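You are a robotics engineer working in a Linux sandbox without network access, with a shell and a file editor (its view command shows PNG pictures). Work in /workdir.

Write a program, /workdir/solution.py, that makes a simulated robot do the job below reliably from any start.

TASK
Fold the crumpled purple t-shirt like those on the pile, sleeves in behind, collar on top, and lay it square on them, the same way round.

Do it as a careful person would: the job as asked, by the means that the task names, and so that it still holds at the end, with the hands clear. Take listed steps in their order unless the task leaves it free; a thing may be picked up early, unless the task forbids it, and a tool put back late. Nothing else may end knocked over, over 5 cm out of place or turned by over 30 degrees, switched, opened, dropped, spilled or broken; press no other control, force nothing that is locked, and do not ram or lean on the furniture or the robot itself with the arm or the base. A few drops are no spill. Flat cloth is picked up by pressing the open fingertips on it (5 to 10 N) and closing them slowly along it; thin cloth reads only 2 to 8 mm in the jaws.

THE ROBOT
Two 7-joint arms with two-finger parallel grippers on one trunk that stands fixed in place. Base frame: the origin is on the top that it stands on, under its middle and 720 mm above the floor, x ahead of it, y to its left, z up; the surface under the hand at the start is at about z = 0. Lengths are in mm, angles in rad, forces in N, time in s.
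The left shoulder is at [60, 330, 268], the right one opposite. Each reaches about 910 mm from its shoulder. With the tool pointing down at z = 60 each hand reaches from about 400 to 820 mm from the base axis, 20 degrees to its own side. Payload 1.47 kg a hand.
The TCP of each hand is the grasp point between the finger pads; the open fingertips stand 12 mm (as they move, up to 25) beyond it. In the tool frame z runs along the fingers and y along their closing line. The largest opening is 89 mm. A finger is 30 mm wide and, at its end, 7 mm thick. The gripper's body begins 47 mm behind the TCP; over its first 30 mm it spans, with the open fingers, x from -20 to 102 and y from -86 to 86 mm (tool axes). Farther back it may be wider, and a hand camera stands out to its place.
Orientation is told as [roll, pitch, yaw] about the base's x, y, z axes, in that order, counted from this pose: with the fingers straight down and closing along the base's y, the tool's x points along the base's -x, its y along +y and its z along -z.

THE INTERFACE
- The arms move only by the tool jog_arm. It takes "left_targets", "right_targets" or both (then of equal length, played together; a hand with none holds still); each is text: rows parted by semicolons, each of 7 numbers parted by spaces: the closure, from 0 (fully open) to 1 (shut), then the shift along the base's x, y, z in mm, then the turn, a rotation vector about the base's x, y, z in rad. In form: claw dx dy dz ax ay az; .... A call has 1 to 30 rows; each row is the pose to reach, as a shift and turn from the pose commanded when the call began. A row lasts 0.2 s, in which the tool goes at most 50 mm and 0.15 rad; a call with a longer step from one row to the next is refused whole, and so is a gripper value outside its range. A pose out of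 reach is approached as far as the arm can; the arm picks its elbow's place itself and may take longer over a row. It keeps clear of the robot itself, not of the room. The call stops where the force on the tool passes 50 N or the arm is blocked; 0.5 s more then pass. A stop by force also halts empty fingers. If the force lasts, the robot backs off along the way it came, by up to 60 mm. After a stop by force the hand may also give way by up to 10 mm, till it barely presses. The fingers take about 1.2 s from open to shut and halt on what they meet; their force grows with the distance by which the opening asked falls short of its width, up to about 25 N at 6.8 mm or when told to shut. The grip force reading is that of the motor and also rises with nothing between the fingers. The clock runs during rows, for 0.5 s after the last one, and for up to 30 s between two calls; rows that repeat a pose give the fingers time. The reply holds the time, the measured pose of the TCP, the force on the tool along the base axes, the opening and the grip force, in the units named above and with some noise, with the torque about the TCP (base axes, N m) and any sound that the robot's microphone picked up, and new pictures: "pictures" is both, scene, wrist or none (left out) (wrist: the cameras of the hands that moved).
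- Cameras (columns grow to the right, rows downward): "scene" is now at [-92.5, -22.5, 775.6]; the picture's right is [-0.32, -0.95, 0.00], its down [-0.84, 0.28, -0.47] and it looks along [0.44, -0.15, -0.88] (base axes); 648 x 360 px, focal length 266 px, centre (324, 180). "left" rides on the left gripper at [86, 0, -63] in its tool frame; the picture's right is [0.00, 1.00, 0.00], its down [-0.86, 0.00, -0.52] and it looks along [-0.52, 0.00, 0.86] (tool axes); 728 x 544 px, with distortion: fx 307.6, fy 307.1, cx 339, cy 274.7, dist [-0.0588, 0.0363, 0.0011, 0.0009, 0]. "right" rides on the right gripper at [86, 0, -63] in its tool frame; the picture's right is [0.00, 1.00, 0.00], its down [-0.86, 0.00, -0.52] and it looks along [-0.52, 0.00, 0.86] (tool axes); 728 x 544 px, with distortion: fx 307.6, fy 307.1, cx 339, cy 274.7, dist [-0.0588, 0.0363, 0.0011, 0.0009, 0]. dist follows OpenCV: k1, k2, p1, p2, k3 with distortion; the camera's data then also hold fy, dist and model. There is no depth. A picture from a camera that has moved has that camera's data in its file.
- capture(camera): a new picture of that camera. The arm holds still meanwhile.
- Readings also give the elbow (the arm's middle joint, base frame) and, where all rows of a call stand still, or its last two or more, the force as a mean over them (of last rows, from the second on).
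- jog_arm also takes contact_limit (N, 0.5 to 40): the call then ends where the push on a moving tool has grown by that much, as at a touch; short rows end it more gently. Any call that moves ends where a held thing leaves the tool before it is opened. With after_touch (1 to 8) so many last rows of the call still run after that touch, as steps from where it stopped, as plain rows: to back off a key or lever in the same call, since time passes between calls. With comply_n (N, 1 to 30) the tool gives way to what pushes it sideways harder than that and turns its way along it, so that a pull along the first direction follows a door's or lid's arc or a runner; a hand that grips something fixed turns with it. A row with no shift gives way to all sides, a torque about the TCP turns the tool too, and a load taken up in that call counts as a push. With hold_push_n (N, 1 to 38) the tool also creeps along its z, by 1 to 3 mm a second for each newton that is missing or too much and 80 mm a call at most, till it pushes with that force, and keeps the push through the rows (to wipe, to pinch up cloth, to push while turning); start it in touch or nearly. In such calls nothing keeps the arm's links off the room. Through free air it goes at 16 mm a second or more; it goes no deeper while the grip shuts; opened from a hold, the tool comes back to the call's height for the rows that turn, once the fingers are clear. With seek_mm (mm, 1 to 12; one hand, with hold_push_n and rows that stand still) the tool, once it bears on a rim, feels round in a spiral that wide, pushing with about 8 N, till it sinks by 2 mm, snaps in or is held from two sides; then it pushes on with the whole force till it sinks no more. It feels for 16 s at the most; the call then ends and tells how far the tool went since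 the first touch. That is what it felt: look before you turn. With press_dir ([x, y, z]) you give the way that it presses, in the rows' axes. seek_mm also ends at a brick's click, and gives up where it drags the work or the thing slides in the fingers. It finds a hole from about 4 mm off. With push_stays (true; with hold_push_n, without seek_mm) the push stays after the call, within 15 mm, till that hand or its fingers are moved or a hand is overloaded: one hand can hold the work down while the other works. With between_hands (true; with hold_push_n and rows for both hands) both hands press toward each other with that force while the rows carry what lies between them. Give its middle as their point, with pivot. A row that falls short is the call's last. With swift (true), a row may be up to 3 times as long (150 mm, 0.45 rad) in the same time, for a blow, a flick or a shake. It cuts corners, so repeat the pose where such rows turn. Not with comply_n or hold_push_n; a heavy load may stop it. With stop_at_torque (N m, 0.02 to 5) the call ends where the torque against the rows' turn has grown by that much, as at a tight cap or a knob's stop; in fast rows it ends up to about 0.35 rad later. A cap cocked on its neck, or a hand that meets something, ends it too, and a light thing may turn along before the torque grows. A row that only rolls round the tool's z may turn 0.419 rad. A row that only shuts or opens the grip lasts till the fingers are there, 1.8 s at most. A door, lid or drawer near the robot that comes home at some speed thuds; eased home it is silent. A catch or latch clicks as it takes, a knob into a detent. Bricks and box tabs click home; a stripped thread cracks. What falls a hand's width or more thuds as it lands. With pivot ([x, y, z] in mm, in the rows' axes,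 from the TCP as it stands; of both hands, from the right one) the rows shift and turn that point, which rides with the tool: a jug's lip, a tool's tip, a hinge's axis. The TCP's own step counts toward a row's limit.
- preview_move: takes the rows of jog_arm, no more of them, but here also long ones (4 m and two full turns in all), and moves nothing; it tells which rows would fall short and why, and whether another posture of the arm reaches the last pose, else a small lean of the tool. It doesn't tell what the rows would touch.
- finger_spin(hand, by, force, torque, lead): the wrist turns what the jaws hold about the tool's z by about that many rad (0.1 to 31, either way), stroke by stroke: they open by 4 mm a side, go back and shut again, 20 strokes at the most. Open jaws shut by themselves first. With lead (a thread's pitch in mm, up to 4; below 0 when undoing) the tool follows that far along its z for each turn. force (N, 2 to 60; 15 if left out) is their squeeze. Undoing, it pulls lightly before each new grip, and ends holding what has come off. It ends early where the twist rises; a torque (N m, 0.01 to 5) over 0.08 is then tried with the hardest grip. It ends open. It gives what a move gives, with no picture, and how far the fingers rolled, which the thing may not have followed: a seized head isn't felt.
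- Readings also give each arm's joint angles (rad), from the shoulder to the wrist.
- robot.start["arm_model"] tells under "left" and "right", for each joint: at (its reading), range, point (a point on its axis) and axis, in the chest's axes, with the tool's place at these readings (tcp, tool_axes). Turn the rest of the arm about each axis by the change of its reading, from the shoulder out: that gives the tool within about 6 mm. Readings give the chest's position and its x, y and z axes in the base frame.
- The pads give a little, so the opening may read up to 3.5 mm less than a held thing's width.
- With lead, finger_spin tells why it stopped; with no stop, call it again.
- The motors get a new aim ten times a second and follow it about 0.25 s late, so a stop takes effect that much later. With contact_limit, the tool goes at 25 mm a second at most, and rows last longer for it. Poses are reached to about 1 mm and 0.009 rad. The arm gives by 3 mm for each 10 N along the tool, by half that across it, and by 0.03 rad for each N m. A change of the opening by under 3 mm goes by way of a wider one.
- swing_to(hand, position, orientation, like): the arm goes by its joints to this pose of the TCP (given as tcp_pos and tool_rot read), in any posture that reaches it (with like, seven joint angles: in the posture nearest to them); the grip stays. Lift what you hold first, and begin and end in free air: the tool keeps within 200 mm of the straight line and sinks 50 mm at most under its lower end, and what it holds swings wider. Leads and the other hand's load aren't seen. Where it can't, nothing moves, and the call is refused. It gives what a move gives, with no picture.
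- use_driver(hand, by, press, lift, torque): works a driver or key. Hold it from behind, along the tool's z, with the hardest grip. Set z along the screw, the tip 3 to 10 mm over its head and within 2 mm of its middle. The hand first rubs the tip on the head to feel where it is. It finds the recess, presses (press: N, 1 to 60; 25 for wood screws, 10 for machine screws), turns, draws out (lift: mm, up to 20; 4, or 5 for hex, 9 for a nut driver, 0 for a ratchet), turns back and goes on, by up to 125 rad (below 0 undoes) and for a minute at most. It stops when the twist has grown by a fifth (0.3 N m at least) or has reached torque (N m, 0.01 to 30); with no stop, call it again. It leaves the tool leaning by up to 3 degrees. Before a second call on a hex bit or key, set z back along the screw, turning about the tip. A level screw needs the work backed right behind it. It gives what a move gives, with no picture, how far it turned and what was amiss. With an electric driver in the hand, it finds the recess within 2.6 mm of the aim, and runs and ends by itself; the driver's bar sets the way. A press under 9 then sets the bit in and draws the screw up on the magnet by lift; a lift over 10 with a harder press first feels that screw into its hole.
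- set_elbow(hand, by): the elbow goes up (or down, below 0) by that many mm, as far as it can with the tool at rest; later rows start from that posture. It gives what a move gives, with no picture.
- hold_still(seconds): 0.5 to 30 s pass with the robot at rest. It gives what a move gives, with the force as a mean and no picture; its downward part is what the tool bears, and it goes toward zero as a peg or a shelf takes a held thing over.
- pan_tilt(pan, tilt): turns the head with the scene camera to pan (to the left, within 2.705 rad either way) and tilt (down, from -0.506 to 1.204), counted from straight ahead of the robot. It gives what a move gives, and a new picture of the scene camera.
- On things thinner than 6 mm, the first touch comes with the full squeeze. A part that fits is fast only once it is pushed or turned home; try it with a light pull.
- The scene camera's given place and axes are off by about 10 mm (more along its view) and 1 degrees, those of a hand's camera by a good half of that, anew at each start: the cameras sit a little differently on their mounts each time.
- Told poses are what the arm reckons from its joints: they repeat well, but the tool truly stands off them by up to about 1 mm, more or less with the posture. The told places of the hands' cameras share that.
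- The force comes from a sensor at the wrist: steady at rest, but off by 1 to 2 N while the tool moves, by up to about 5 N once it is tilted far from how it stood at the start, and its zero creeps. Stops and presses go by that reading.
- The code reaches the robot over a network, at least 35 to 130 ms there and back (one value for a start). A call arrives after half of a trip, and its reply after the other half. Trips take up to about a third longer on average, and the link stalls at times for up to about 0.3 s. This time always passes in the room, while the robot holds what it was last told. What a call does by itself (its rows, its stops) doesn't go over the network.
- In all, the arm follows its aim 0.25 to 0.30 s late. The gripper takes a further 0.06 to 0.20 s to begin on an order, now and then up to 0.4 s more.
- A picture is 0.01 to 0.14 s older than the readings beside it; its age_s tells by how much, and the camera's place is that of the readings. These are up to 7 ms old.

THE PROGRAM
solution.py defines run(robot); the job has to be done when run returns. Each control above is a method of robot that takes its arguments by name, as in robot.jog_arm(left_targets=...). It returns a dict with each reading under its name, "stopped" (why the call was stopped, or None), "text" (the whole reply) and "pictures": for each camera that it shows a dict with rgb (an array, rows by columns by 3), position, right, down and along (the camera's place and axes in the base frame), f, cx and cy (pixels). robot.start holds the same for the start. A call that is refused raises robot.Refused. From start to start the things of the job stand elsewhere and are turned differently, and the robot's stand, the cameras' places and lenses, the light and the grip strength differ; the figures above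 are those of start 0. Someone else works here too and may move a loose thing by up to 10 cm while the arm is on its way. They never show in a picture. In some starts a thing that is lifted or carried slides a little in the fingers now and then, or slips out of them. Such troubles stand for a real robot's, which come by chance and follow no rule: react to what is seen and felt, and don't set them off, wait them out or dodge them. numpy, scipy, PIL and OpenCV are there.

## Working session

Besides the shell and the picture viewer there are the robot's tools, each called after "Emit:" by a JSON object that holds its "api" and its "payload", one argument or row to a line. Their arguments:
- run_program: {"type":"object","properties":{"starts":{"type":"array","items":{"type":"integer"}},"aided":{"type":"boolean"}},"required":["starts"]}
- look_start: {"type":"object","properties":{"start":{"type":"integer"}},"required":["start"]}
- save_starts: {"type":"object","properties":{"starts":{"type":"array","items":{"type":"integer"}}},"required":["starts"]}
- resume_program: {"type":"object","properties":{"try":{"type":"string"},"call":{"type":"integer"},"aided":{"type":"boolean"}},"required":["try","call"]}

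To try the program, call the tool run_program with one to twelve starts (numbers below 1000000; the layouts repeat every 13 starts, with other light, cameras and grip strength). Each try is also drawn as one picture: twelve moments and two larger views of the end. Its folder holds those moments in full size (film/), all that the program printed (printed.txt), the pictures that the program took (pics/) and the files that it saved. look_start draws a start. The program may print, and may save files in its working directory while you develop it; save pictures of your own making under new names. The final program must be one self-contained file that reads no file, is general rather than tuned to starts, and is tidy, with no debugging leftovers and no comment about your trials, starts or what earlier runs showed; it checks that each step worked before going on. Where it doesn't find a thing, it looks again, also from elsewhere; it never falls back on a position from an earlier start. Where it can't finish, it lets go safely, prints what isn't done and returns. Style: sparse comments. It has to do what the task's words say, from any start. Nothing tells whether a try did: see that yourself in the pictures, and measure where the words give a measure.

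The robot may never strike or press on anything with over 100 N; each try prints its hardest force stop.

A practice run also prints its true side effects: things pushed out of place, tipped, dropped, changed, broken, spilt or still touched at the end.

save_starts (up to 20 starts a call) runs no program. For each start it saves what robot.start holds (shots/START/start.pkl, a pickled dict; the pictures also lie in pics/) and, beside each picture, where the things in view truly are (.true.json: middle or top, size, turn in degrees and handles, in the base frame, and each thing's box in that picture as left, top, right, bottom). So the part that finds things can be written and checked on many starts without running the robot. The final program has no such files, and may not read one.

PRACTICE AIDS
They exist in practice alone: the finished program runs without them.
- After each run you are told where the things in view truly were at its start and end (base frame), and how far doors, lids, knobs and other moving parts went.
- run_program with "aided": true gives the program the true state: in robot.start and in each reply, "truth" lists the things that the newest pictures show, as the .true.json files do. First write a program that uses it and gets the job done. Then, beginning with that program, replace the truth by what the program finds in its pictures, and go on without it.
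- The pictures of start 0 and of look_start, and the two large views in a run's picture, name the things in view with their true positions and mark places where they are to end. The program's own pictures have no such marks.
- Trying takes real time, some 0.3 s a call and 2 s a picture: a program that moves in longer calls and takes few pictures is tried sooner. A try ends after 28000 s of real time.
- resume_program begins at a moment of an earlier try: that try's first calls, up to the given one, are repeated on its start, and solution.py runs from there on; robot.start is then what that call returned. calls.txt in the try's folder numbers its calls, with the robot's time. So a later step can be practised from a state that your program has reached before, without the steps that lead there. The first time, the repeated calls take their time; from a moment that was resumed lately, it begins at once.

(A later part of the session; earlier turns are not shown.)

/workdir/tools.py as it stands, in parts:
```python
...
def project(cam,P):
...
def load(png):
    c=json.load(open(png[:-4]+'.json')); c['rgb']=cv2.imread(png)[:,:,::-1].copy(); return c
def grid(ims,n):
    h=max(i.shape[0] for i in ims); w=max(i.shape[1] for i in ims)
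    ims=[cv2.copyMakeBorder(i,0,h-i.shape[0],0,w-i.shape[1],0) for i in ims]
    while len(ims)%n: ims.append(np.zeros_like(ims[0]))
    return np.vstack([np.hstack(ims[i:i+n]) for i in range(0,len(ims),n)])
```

View /workdir/v/b.png

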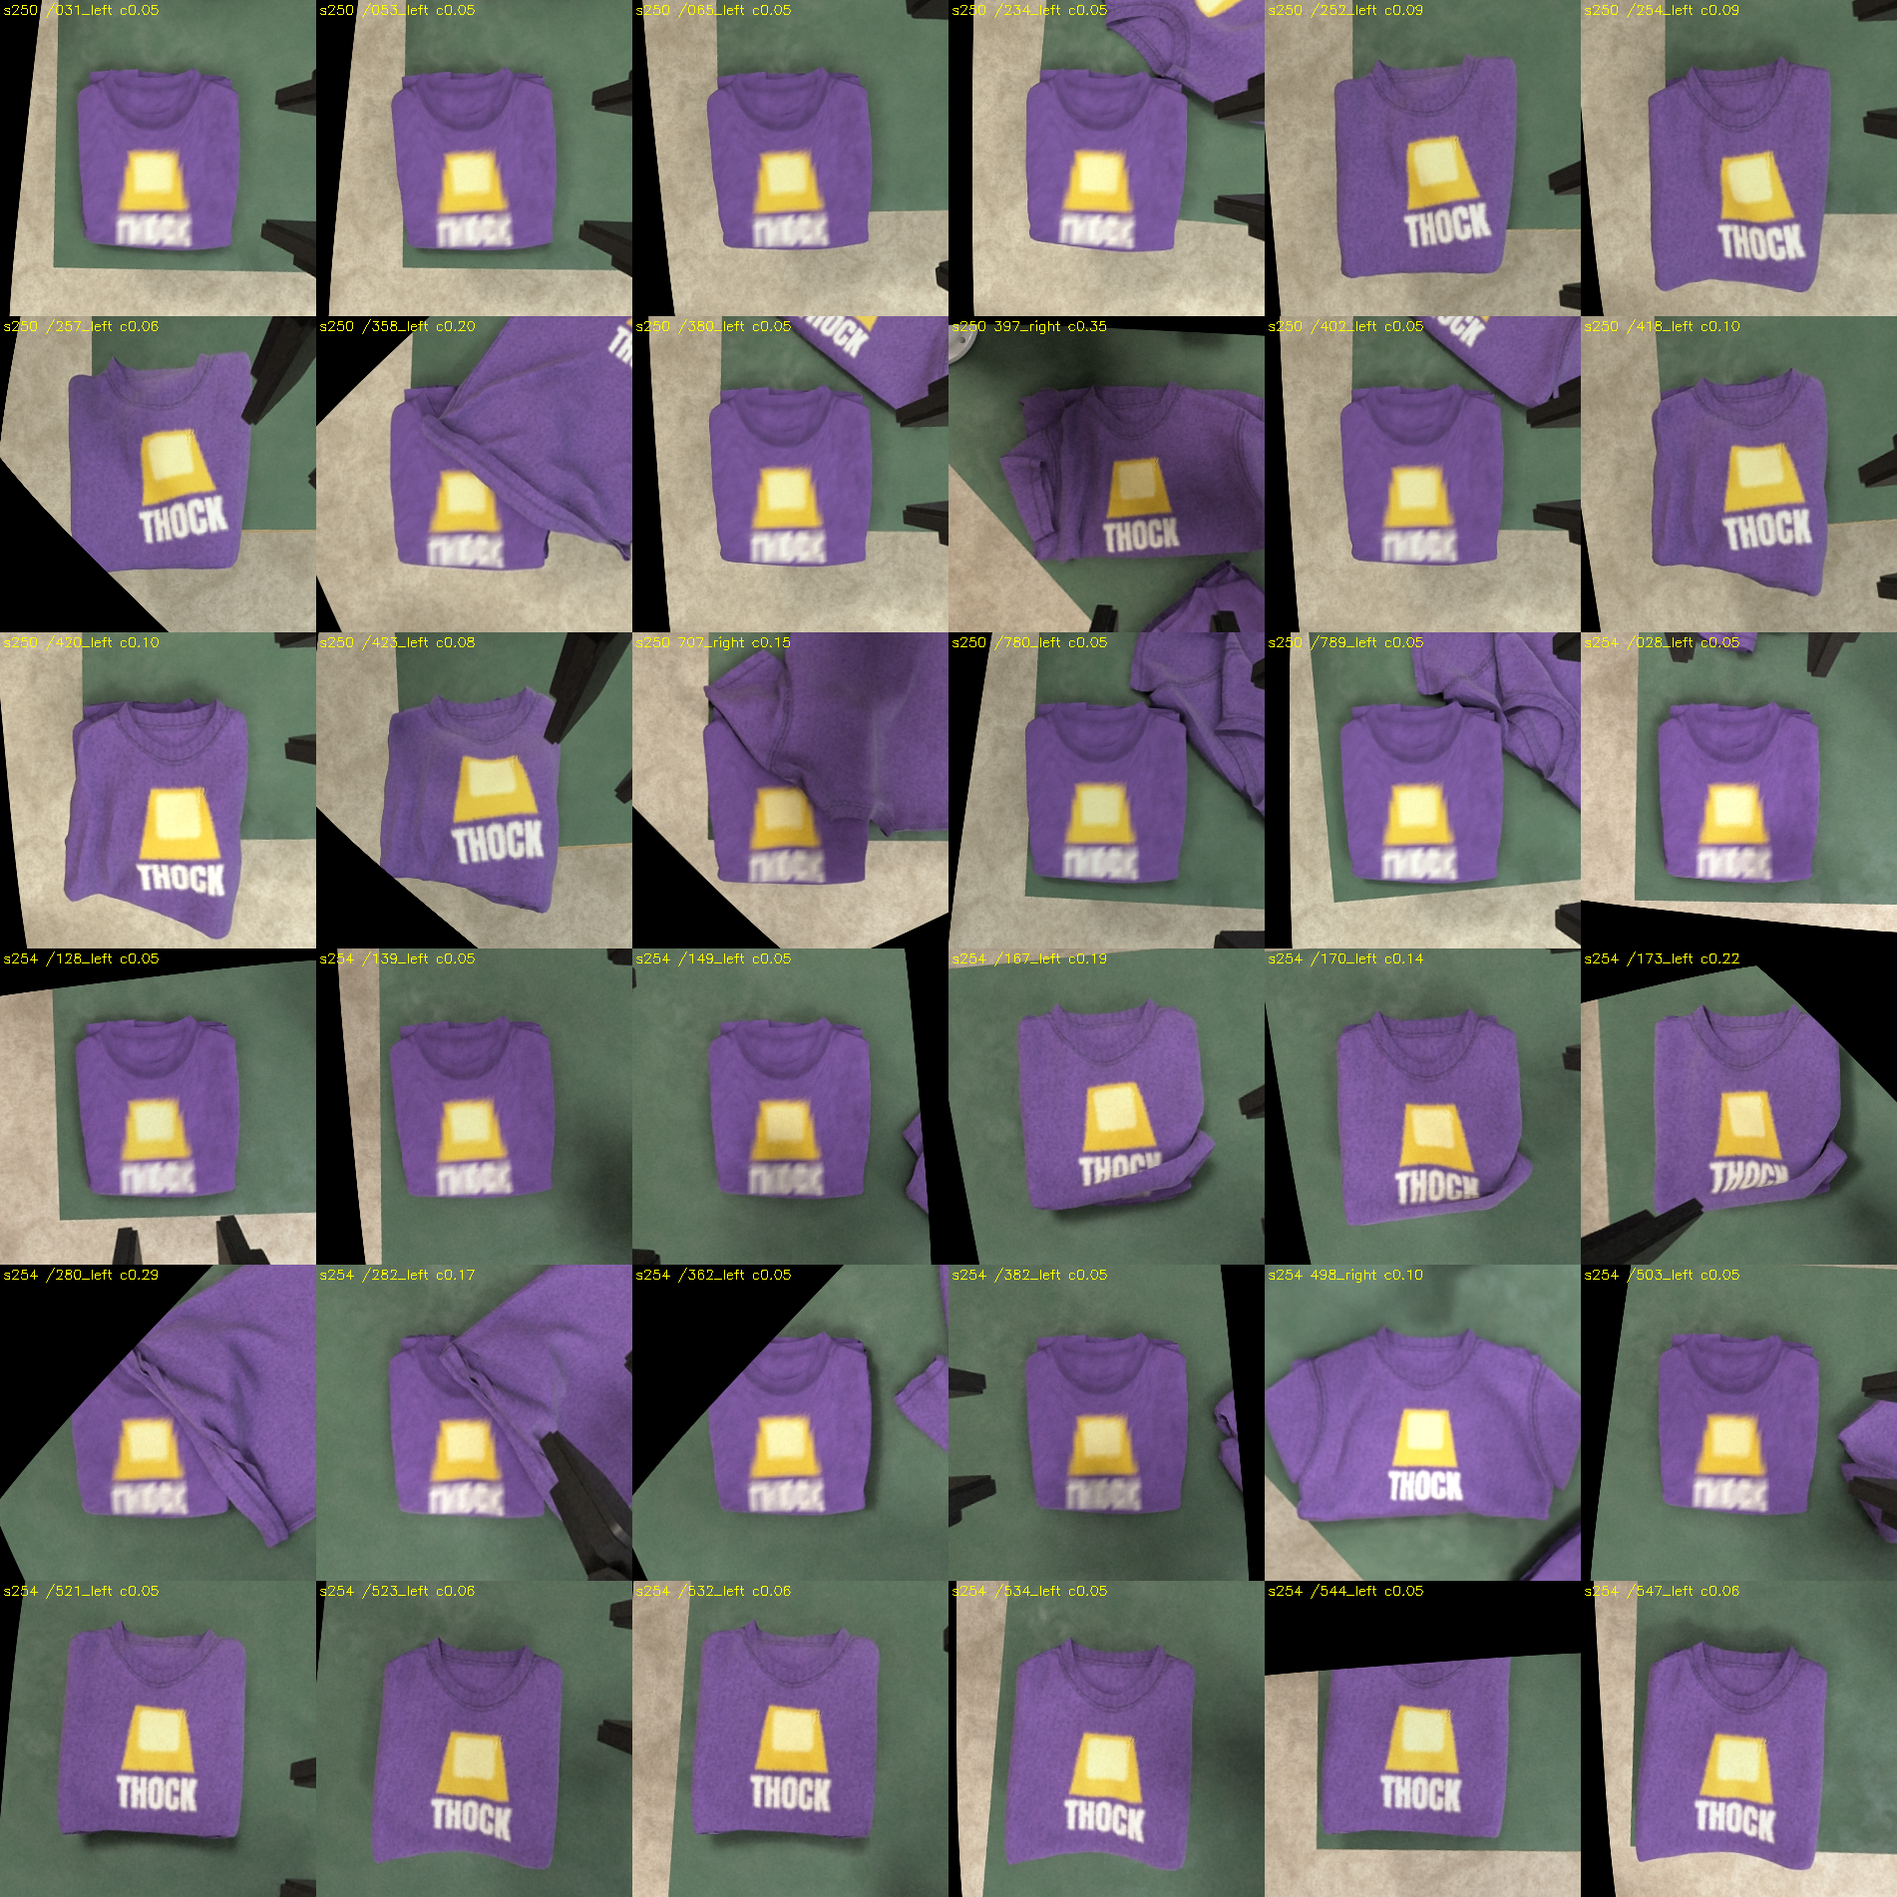

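View /workdir/runs/036_start248/film.png

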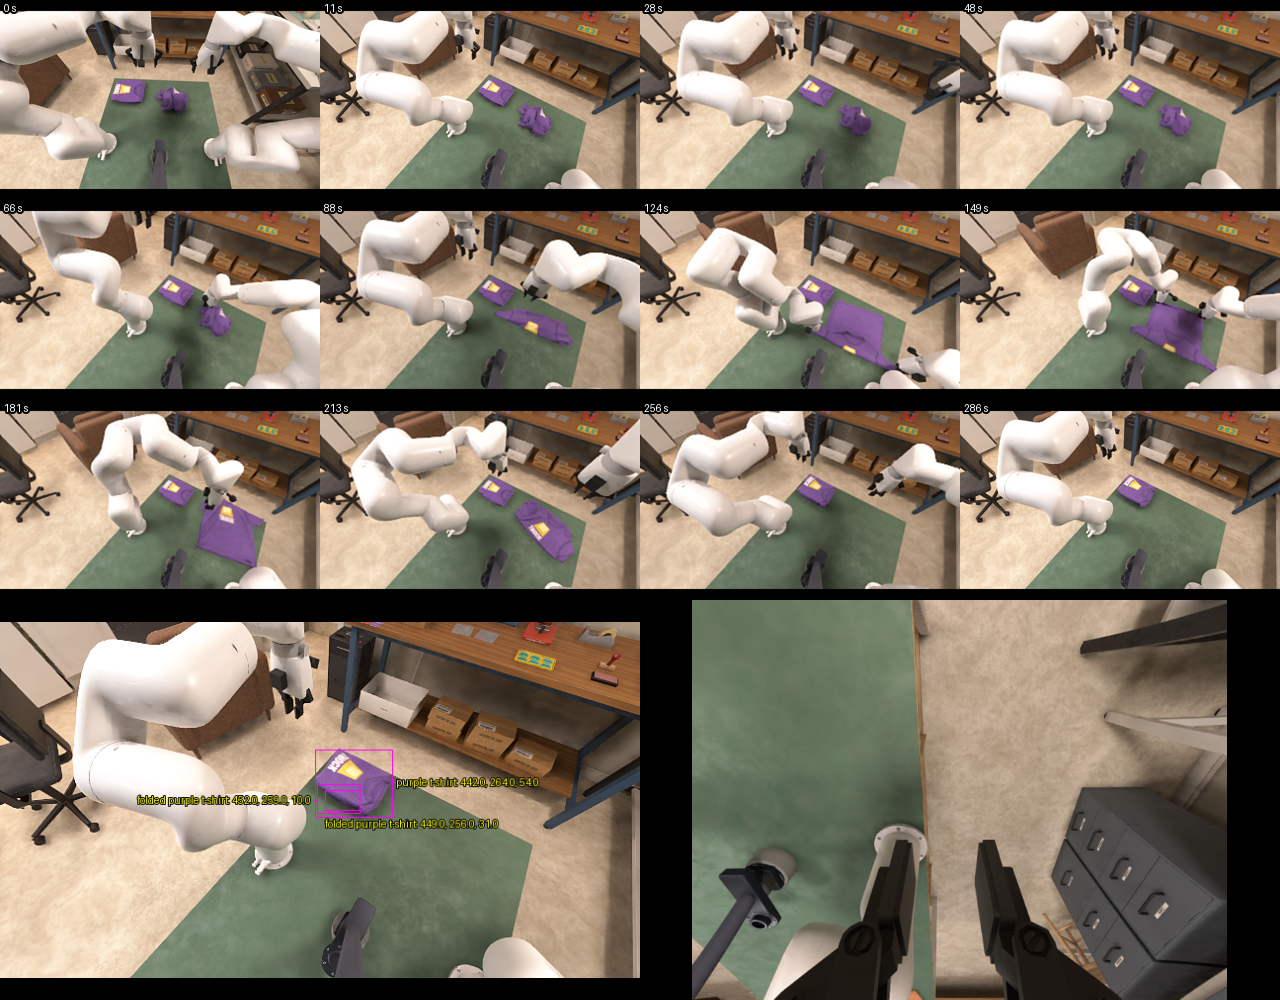

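View /workdir/runs/036_start252/film.png

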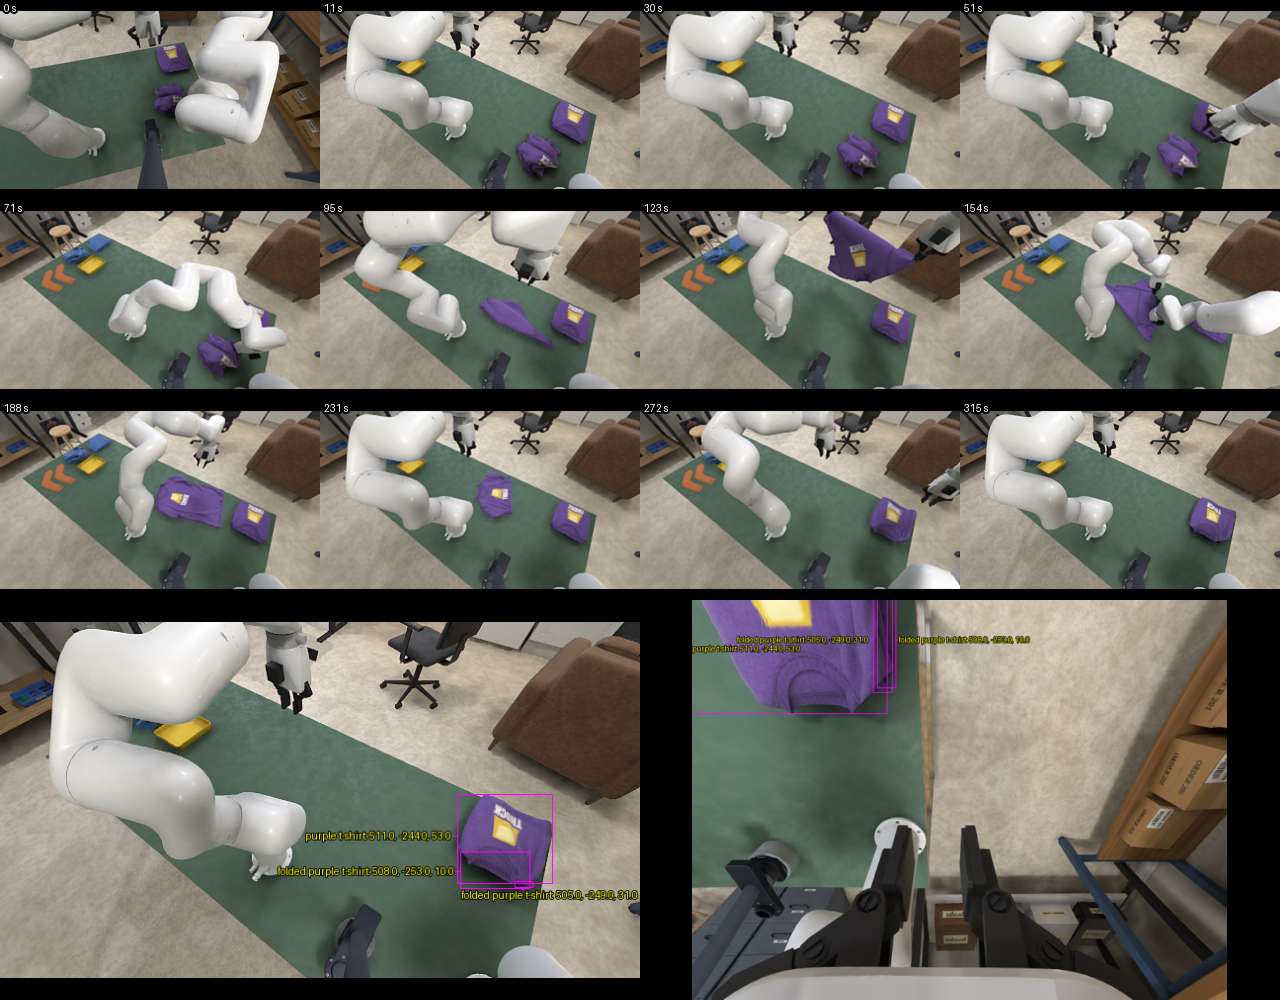

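View /workdir/runs/036_start255/film.png

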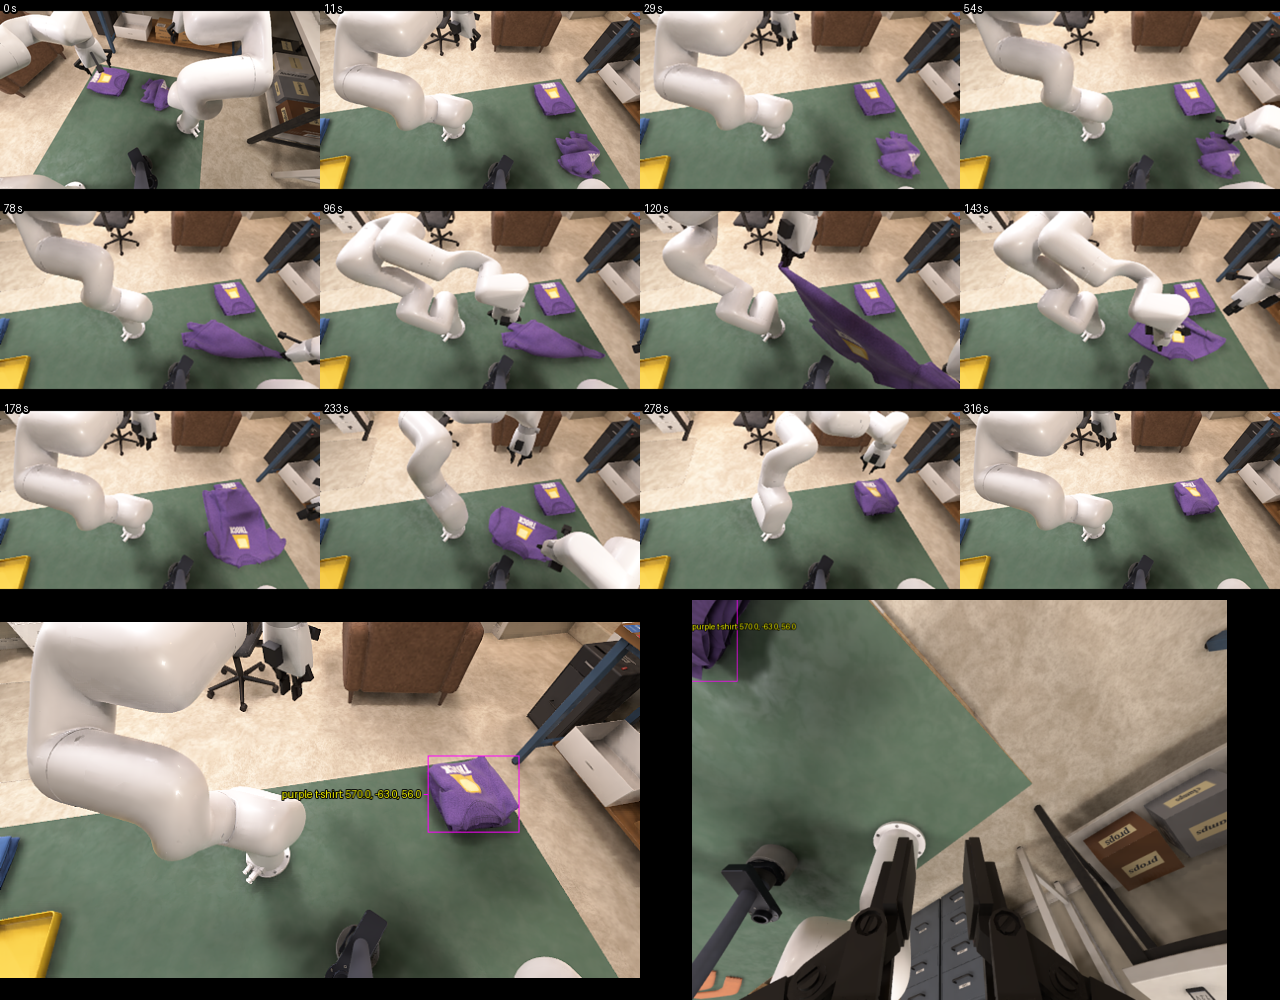

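```bash
cd /workdir; cmp solution.py runs/036_start258/solution.py && echo same; grep -n "open(\|imwrite\|pickle\|truth\|#" solution.py | cut -c1-140; wc -l solution.py; ls runs/036_start255/film | tail -4
cat > /tmp/r5.py <<'EOF'
import sys,glob; sys.path.insert(0,'/workdir')
import numpy as np, cv2, solution as S
from tools import load, grid
ims=[]
for k,c,box in ((248,(449,256),(290,720,420,840)),(252,(505,-249),(435,735,575,905)),(255,(569,-66),(410,730,540,850))):
    F=cv2.imread(f'runs/036_start{k}/film.png'); x,y=(box[0]+box[2])//2,(box[1]+box[3])//2
    ims.append(cv2.resize(F[y-75:y+75,x-75:x+75],(450,450),interpolation=cv2.INTER_CUBIC))
    fs=[f for f in sorted(glob.glob(f'runs/036_start{k}/pics/*.png')) if 'scene' not in f]
    for f in fs[-2:]:
        p=load(f); u,v=S.project(p,np.array([[[*c,45]]],np.float32))[0,0]
        im=cv2.getRectSubPix(np.ascontiguousarray(p['rgb'][:,:,::-1]),(300,300),(float(u),float(v)))
        im=cv2.resize(im,(450,450),interpolation=cv2.INTER_CUBIC); cv2.putText(im,f's{k}',(3,14),0,.5,(0,255,255),1); ims.append(im)
cv2.imwrite('v/c.png',grid(ims,3))
EOF
python /tmp/r5.py
```

```text
same
18:# A hand's state: fingertip x, y, z, the bearing of its camera, and the lean (x, y) of its fingers.
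306:# The shirt's pattern: s runs across it, l toward the collar, from the middle of the neck points.
918:FIRM, THINNEST = 2.2, 1.4  # Openings, in mm, on a pinch of cloth; the thinner one has to do at the second attempt.
919:STIFF = 12  # How far, in mm, four layers of cloth follow leaning fingers before they hang.
942:    # Looking
1037:    # Handling
1235:            # Where a side is folded over, its shoulder is free only near the neck.
1328:        # The upper pinch has to reach the hem as well, which ends the lower the longer the fold is.
1454 solution.py
08_178s.png
09_233s.png
10_278s.png
11_316s.png
```

View /workdir/v/c.png

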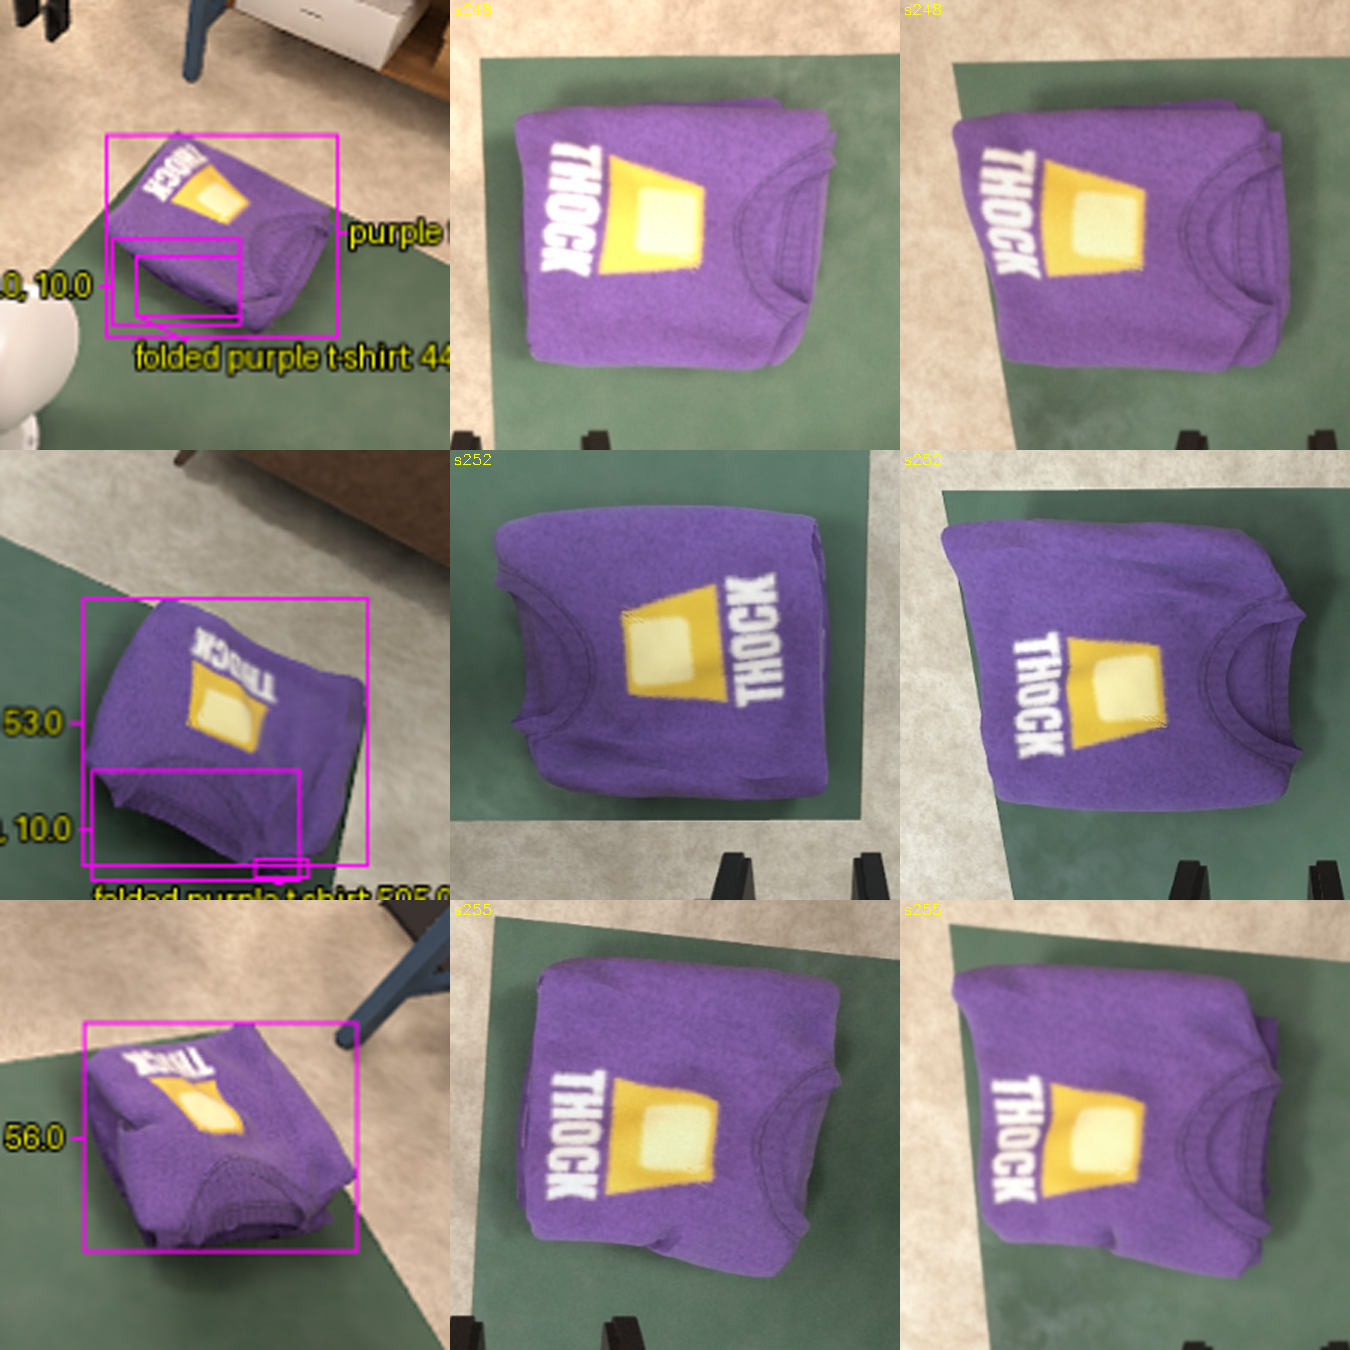

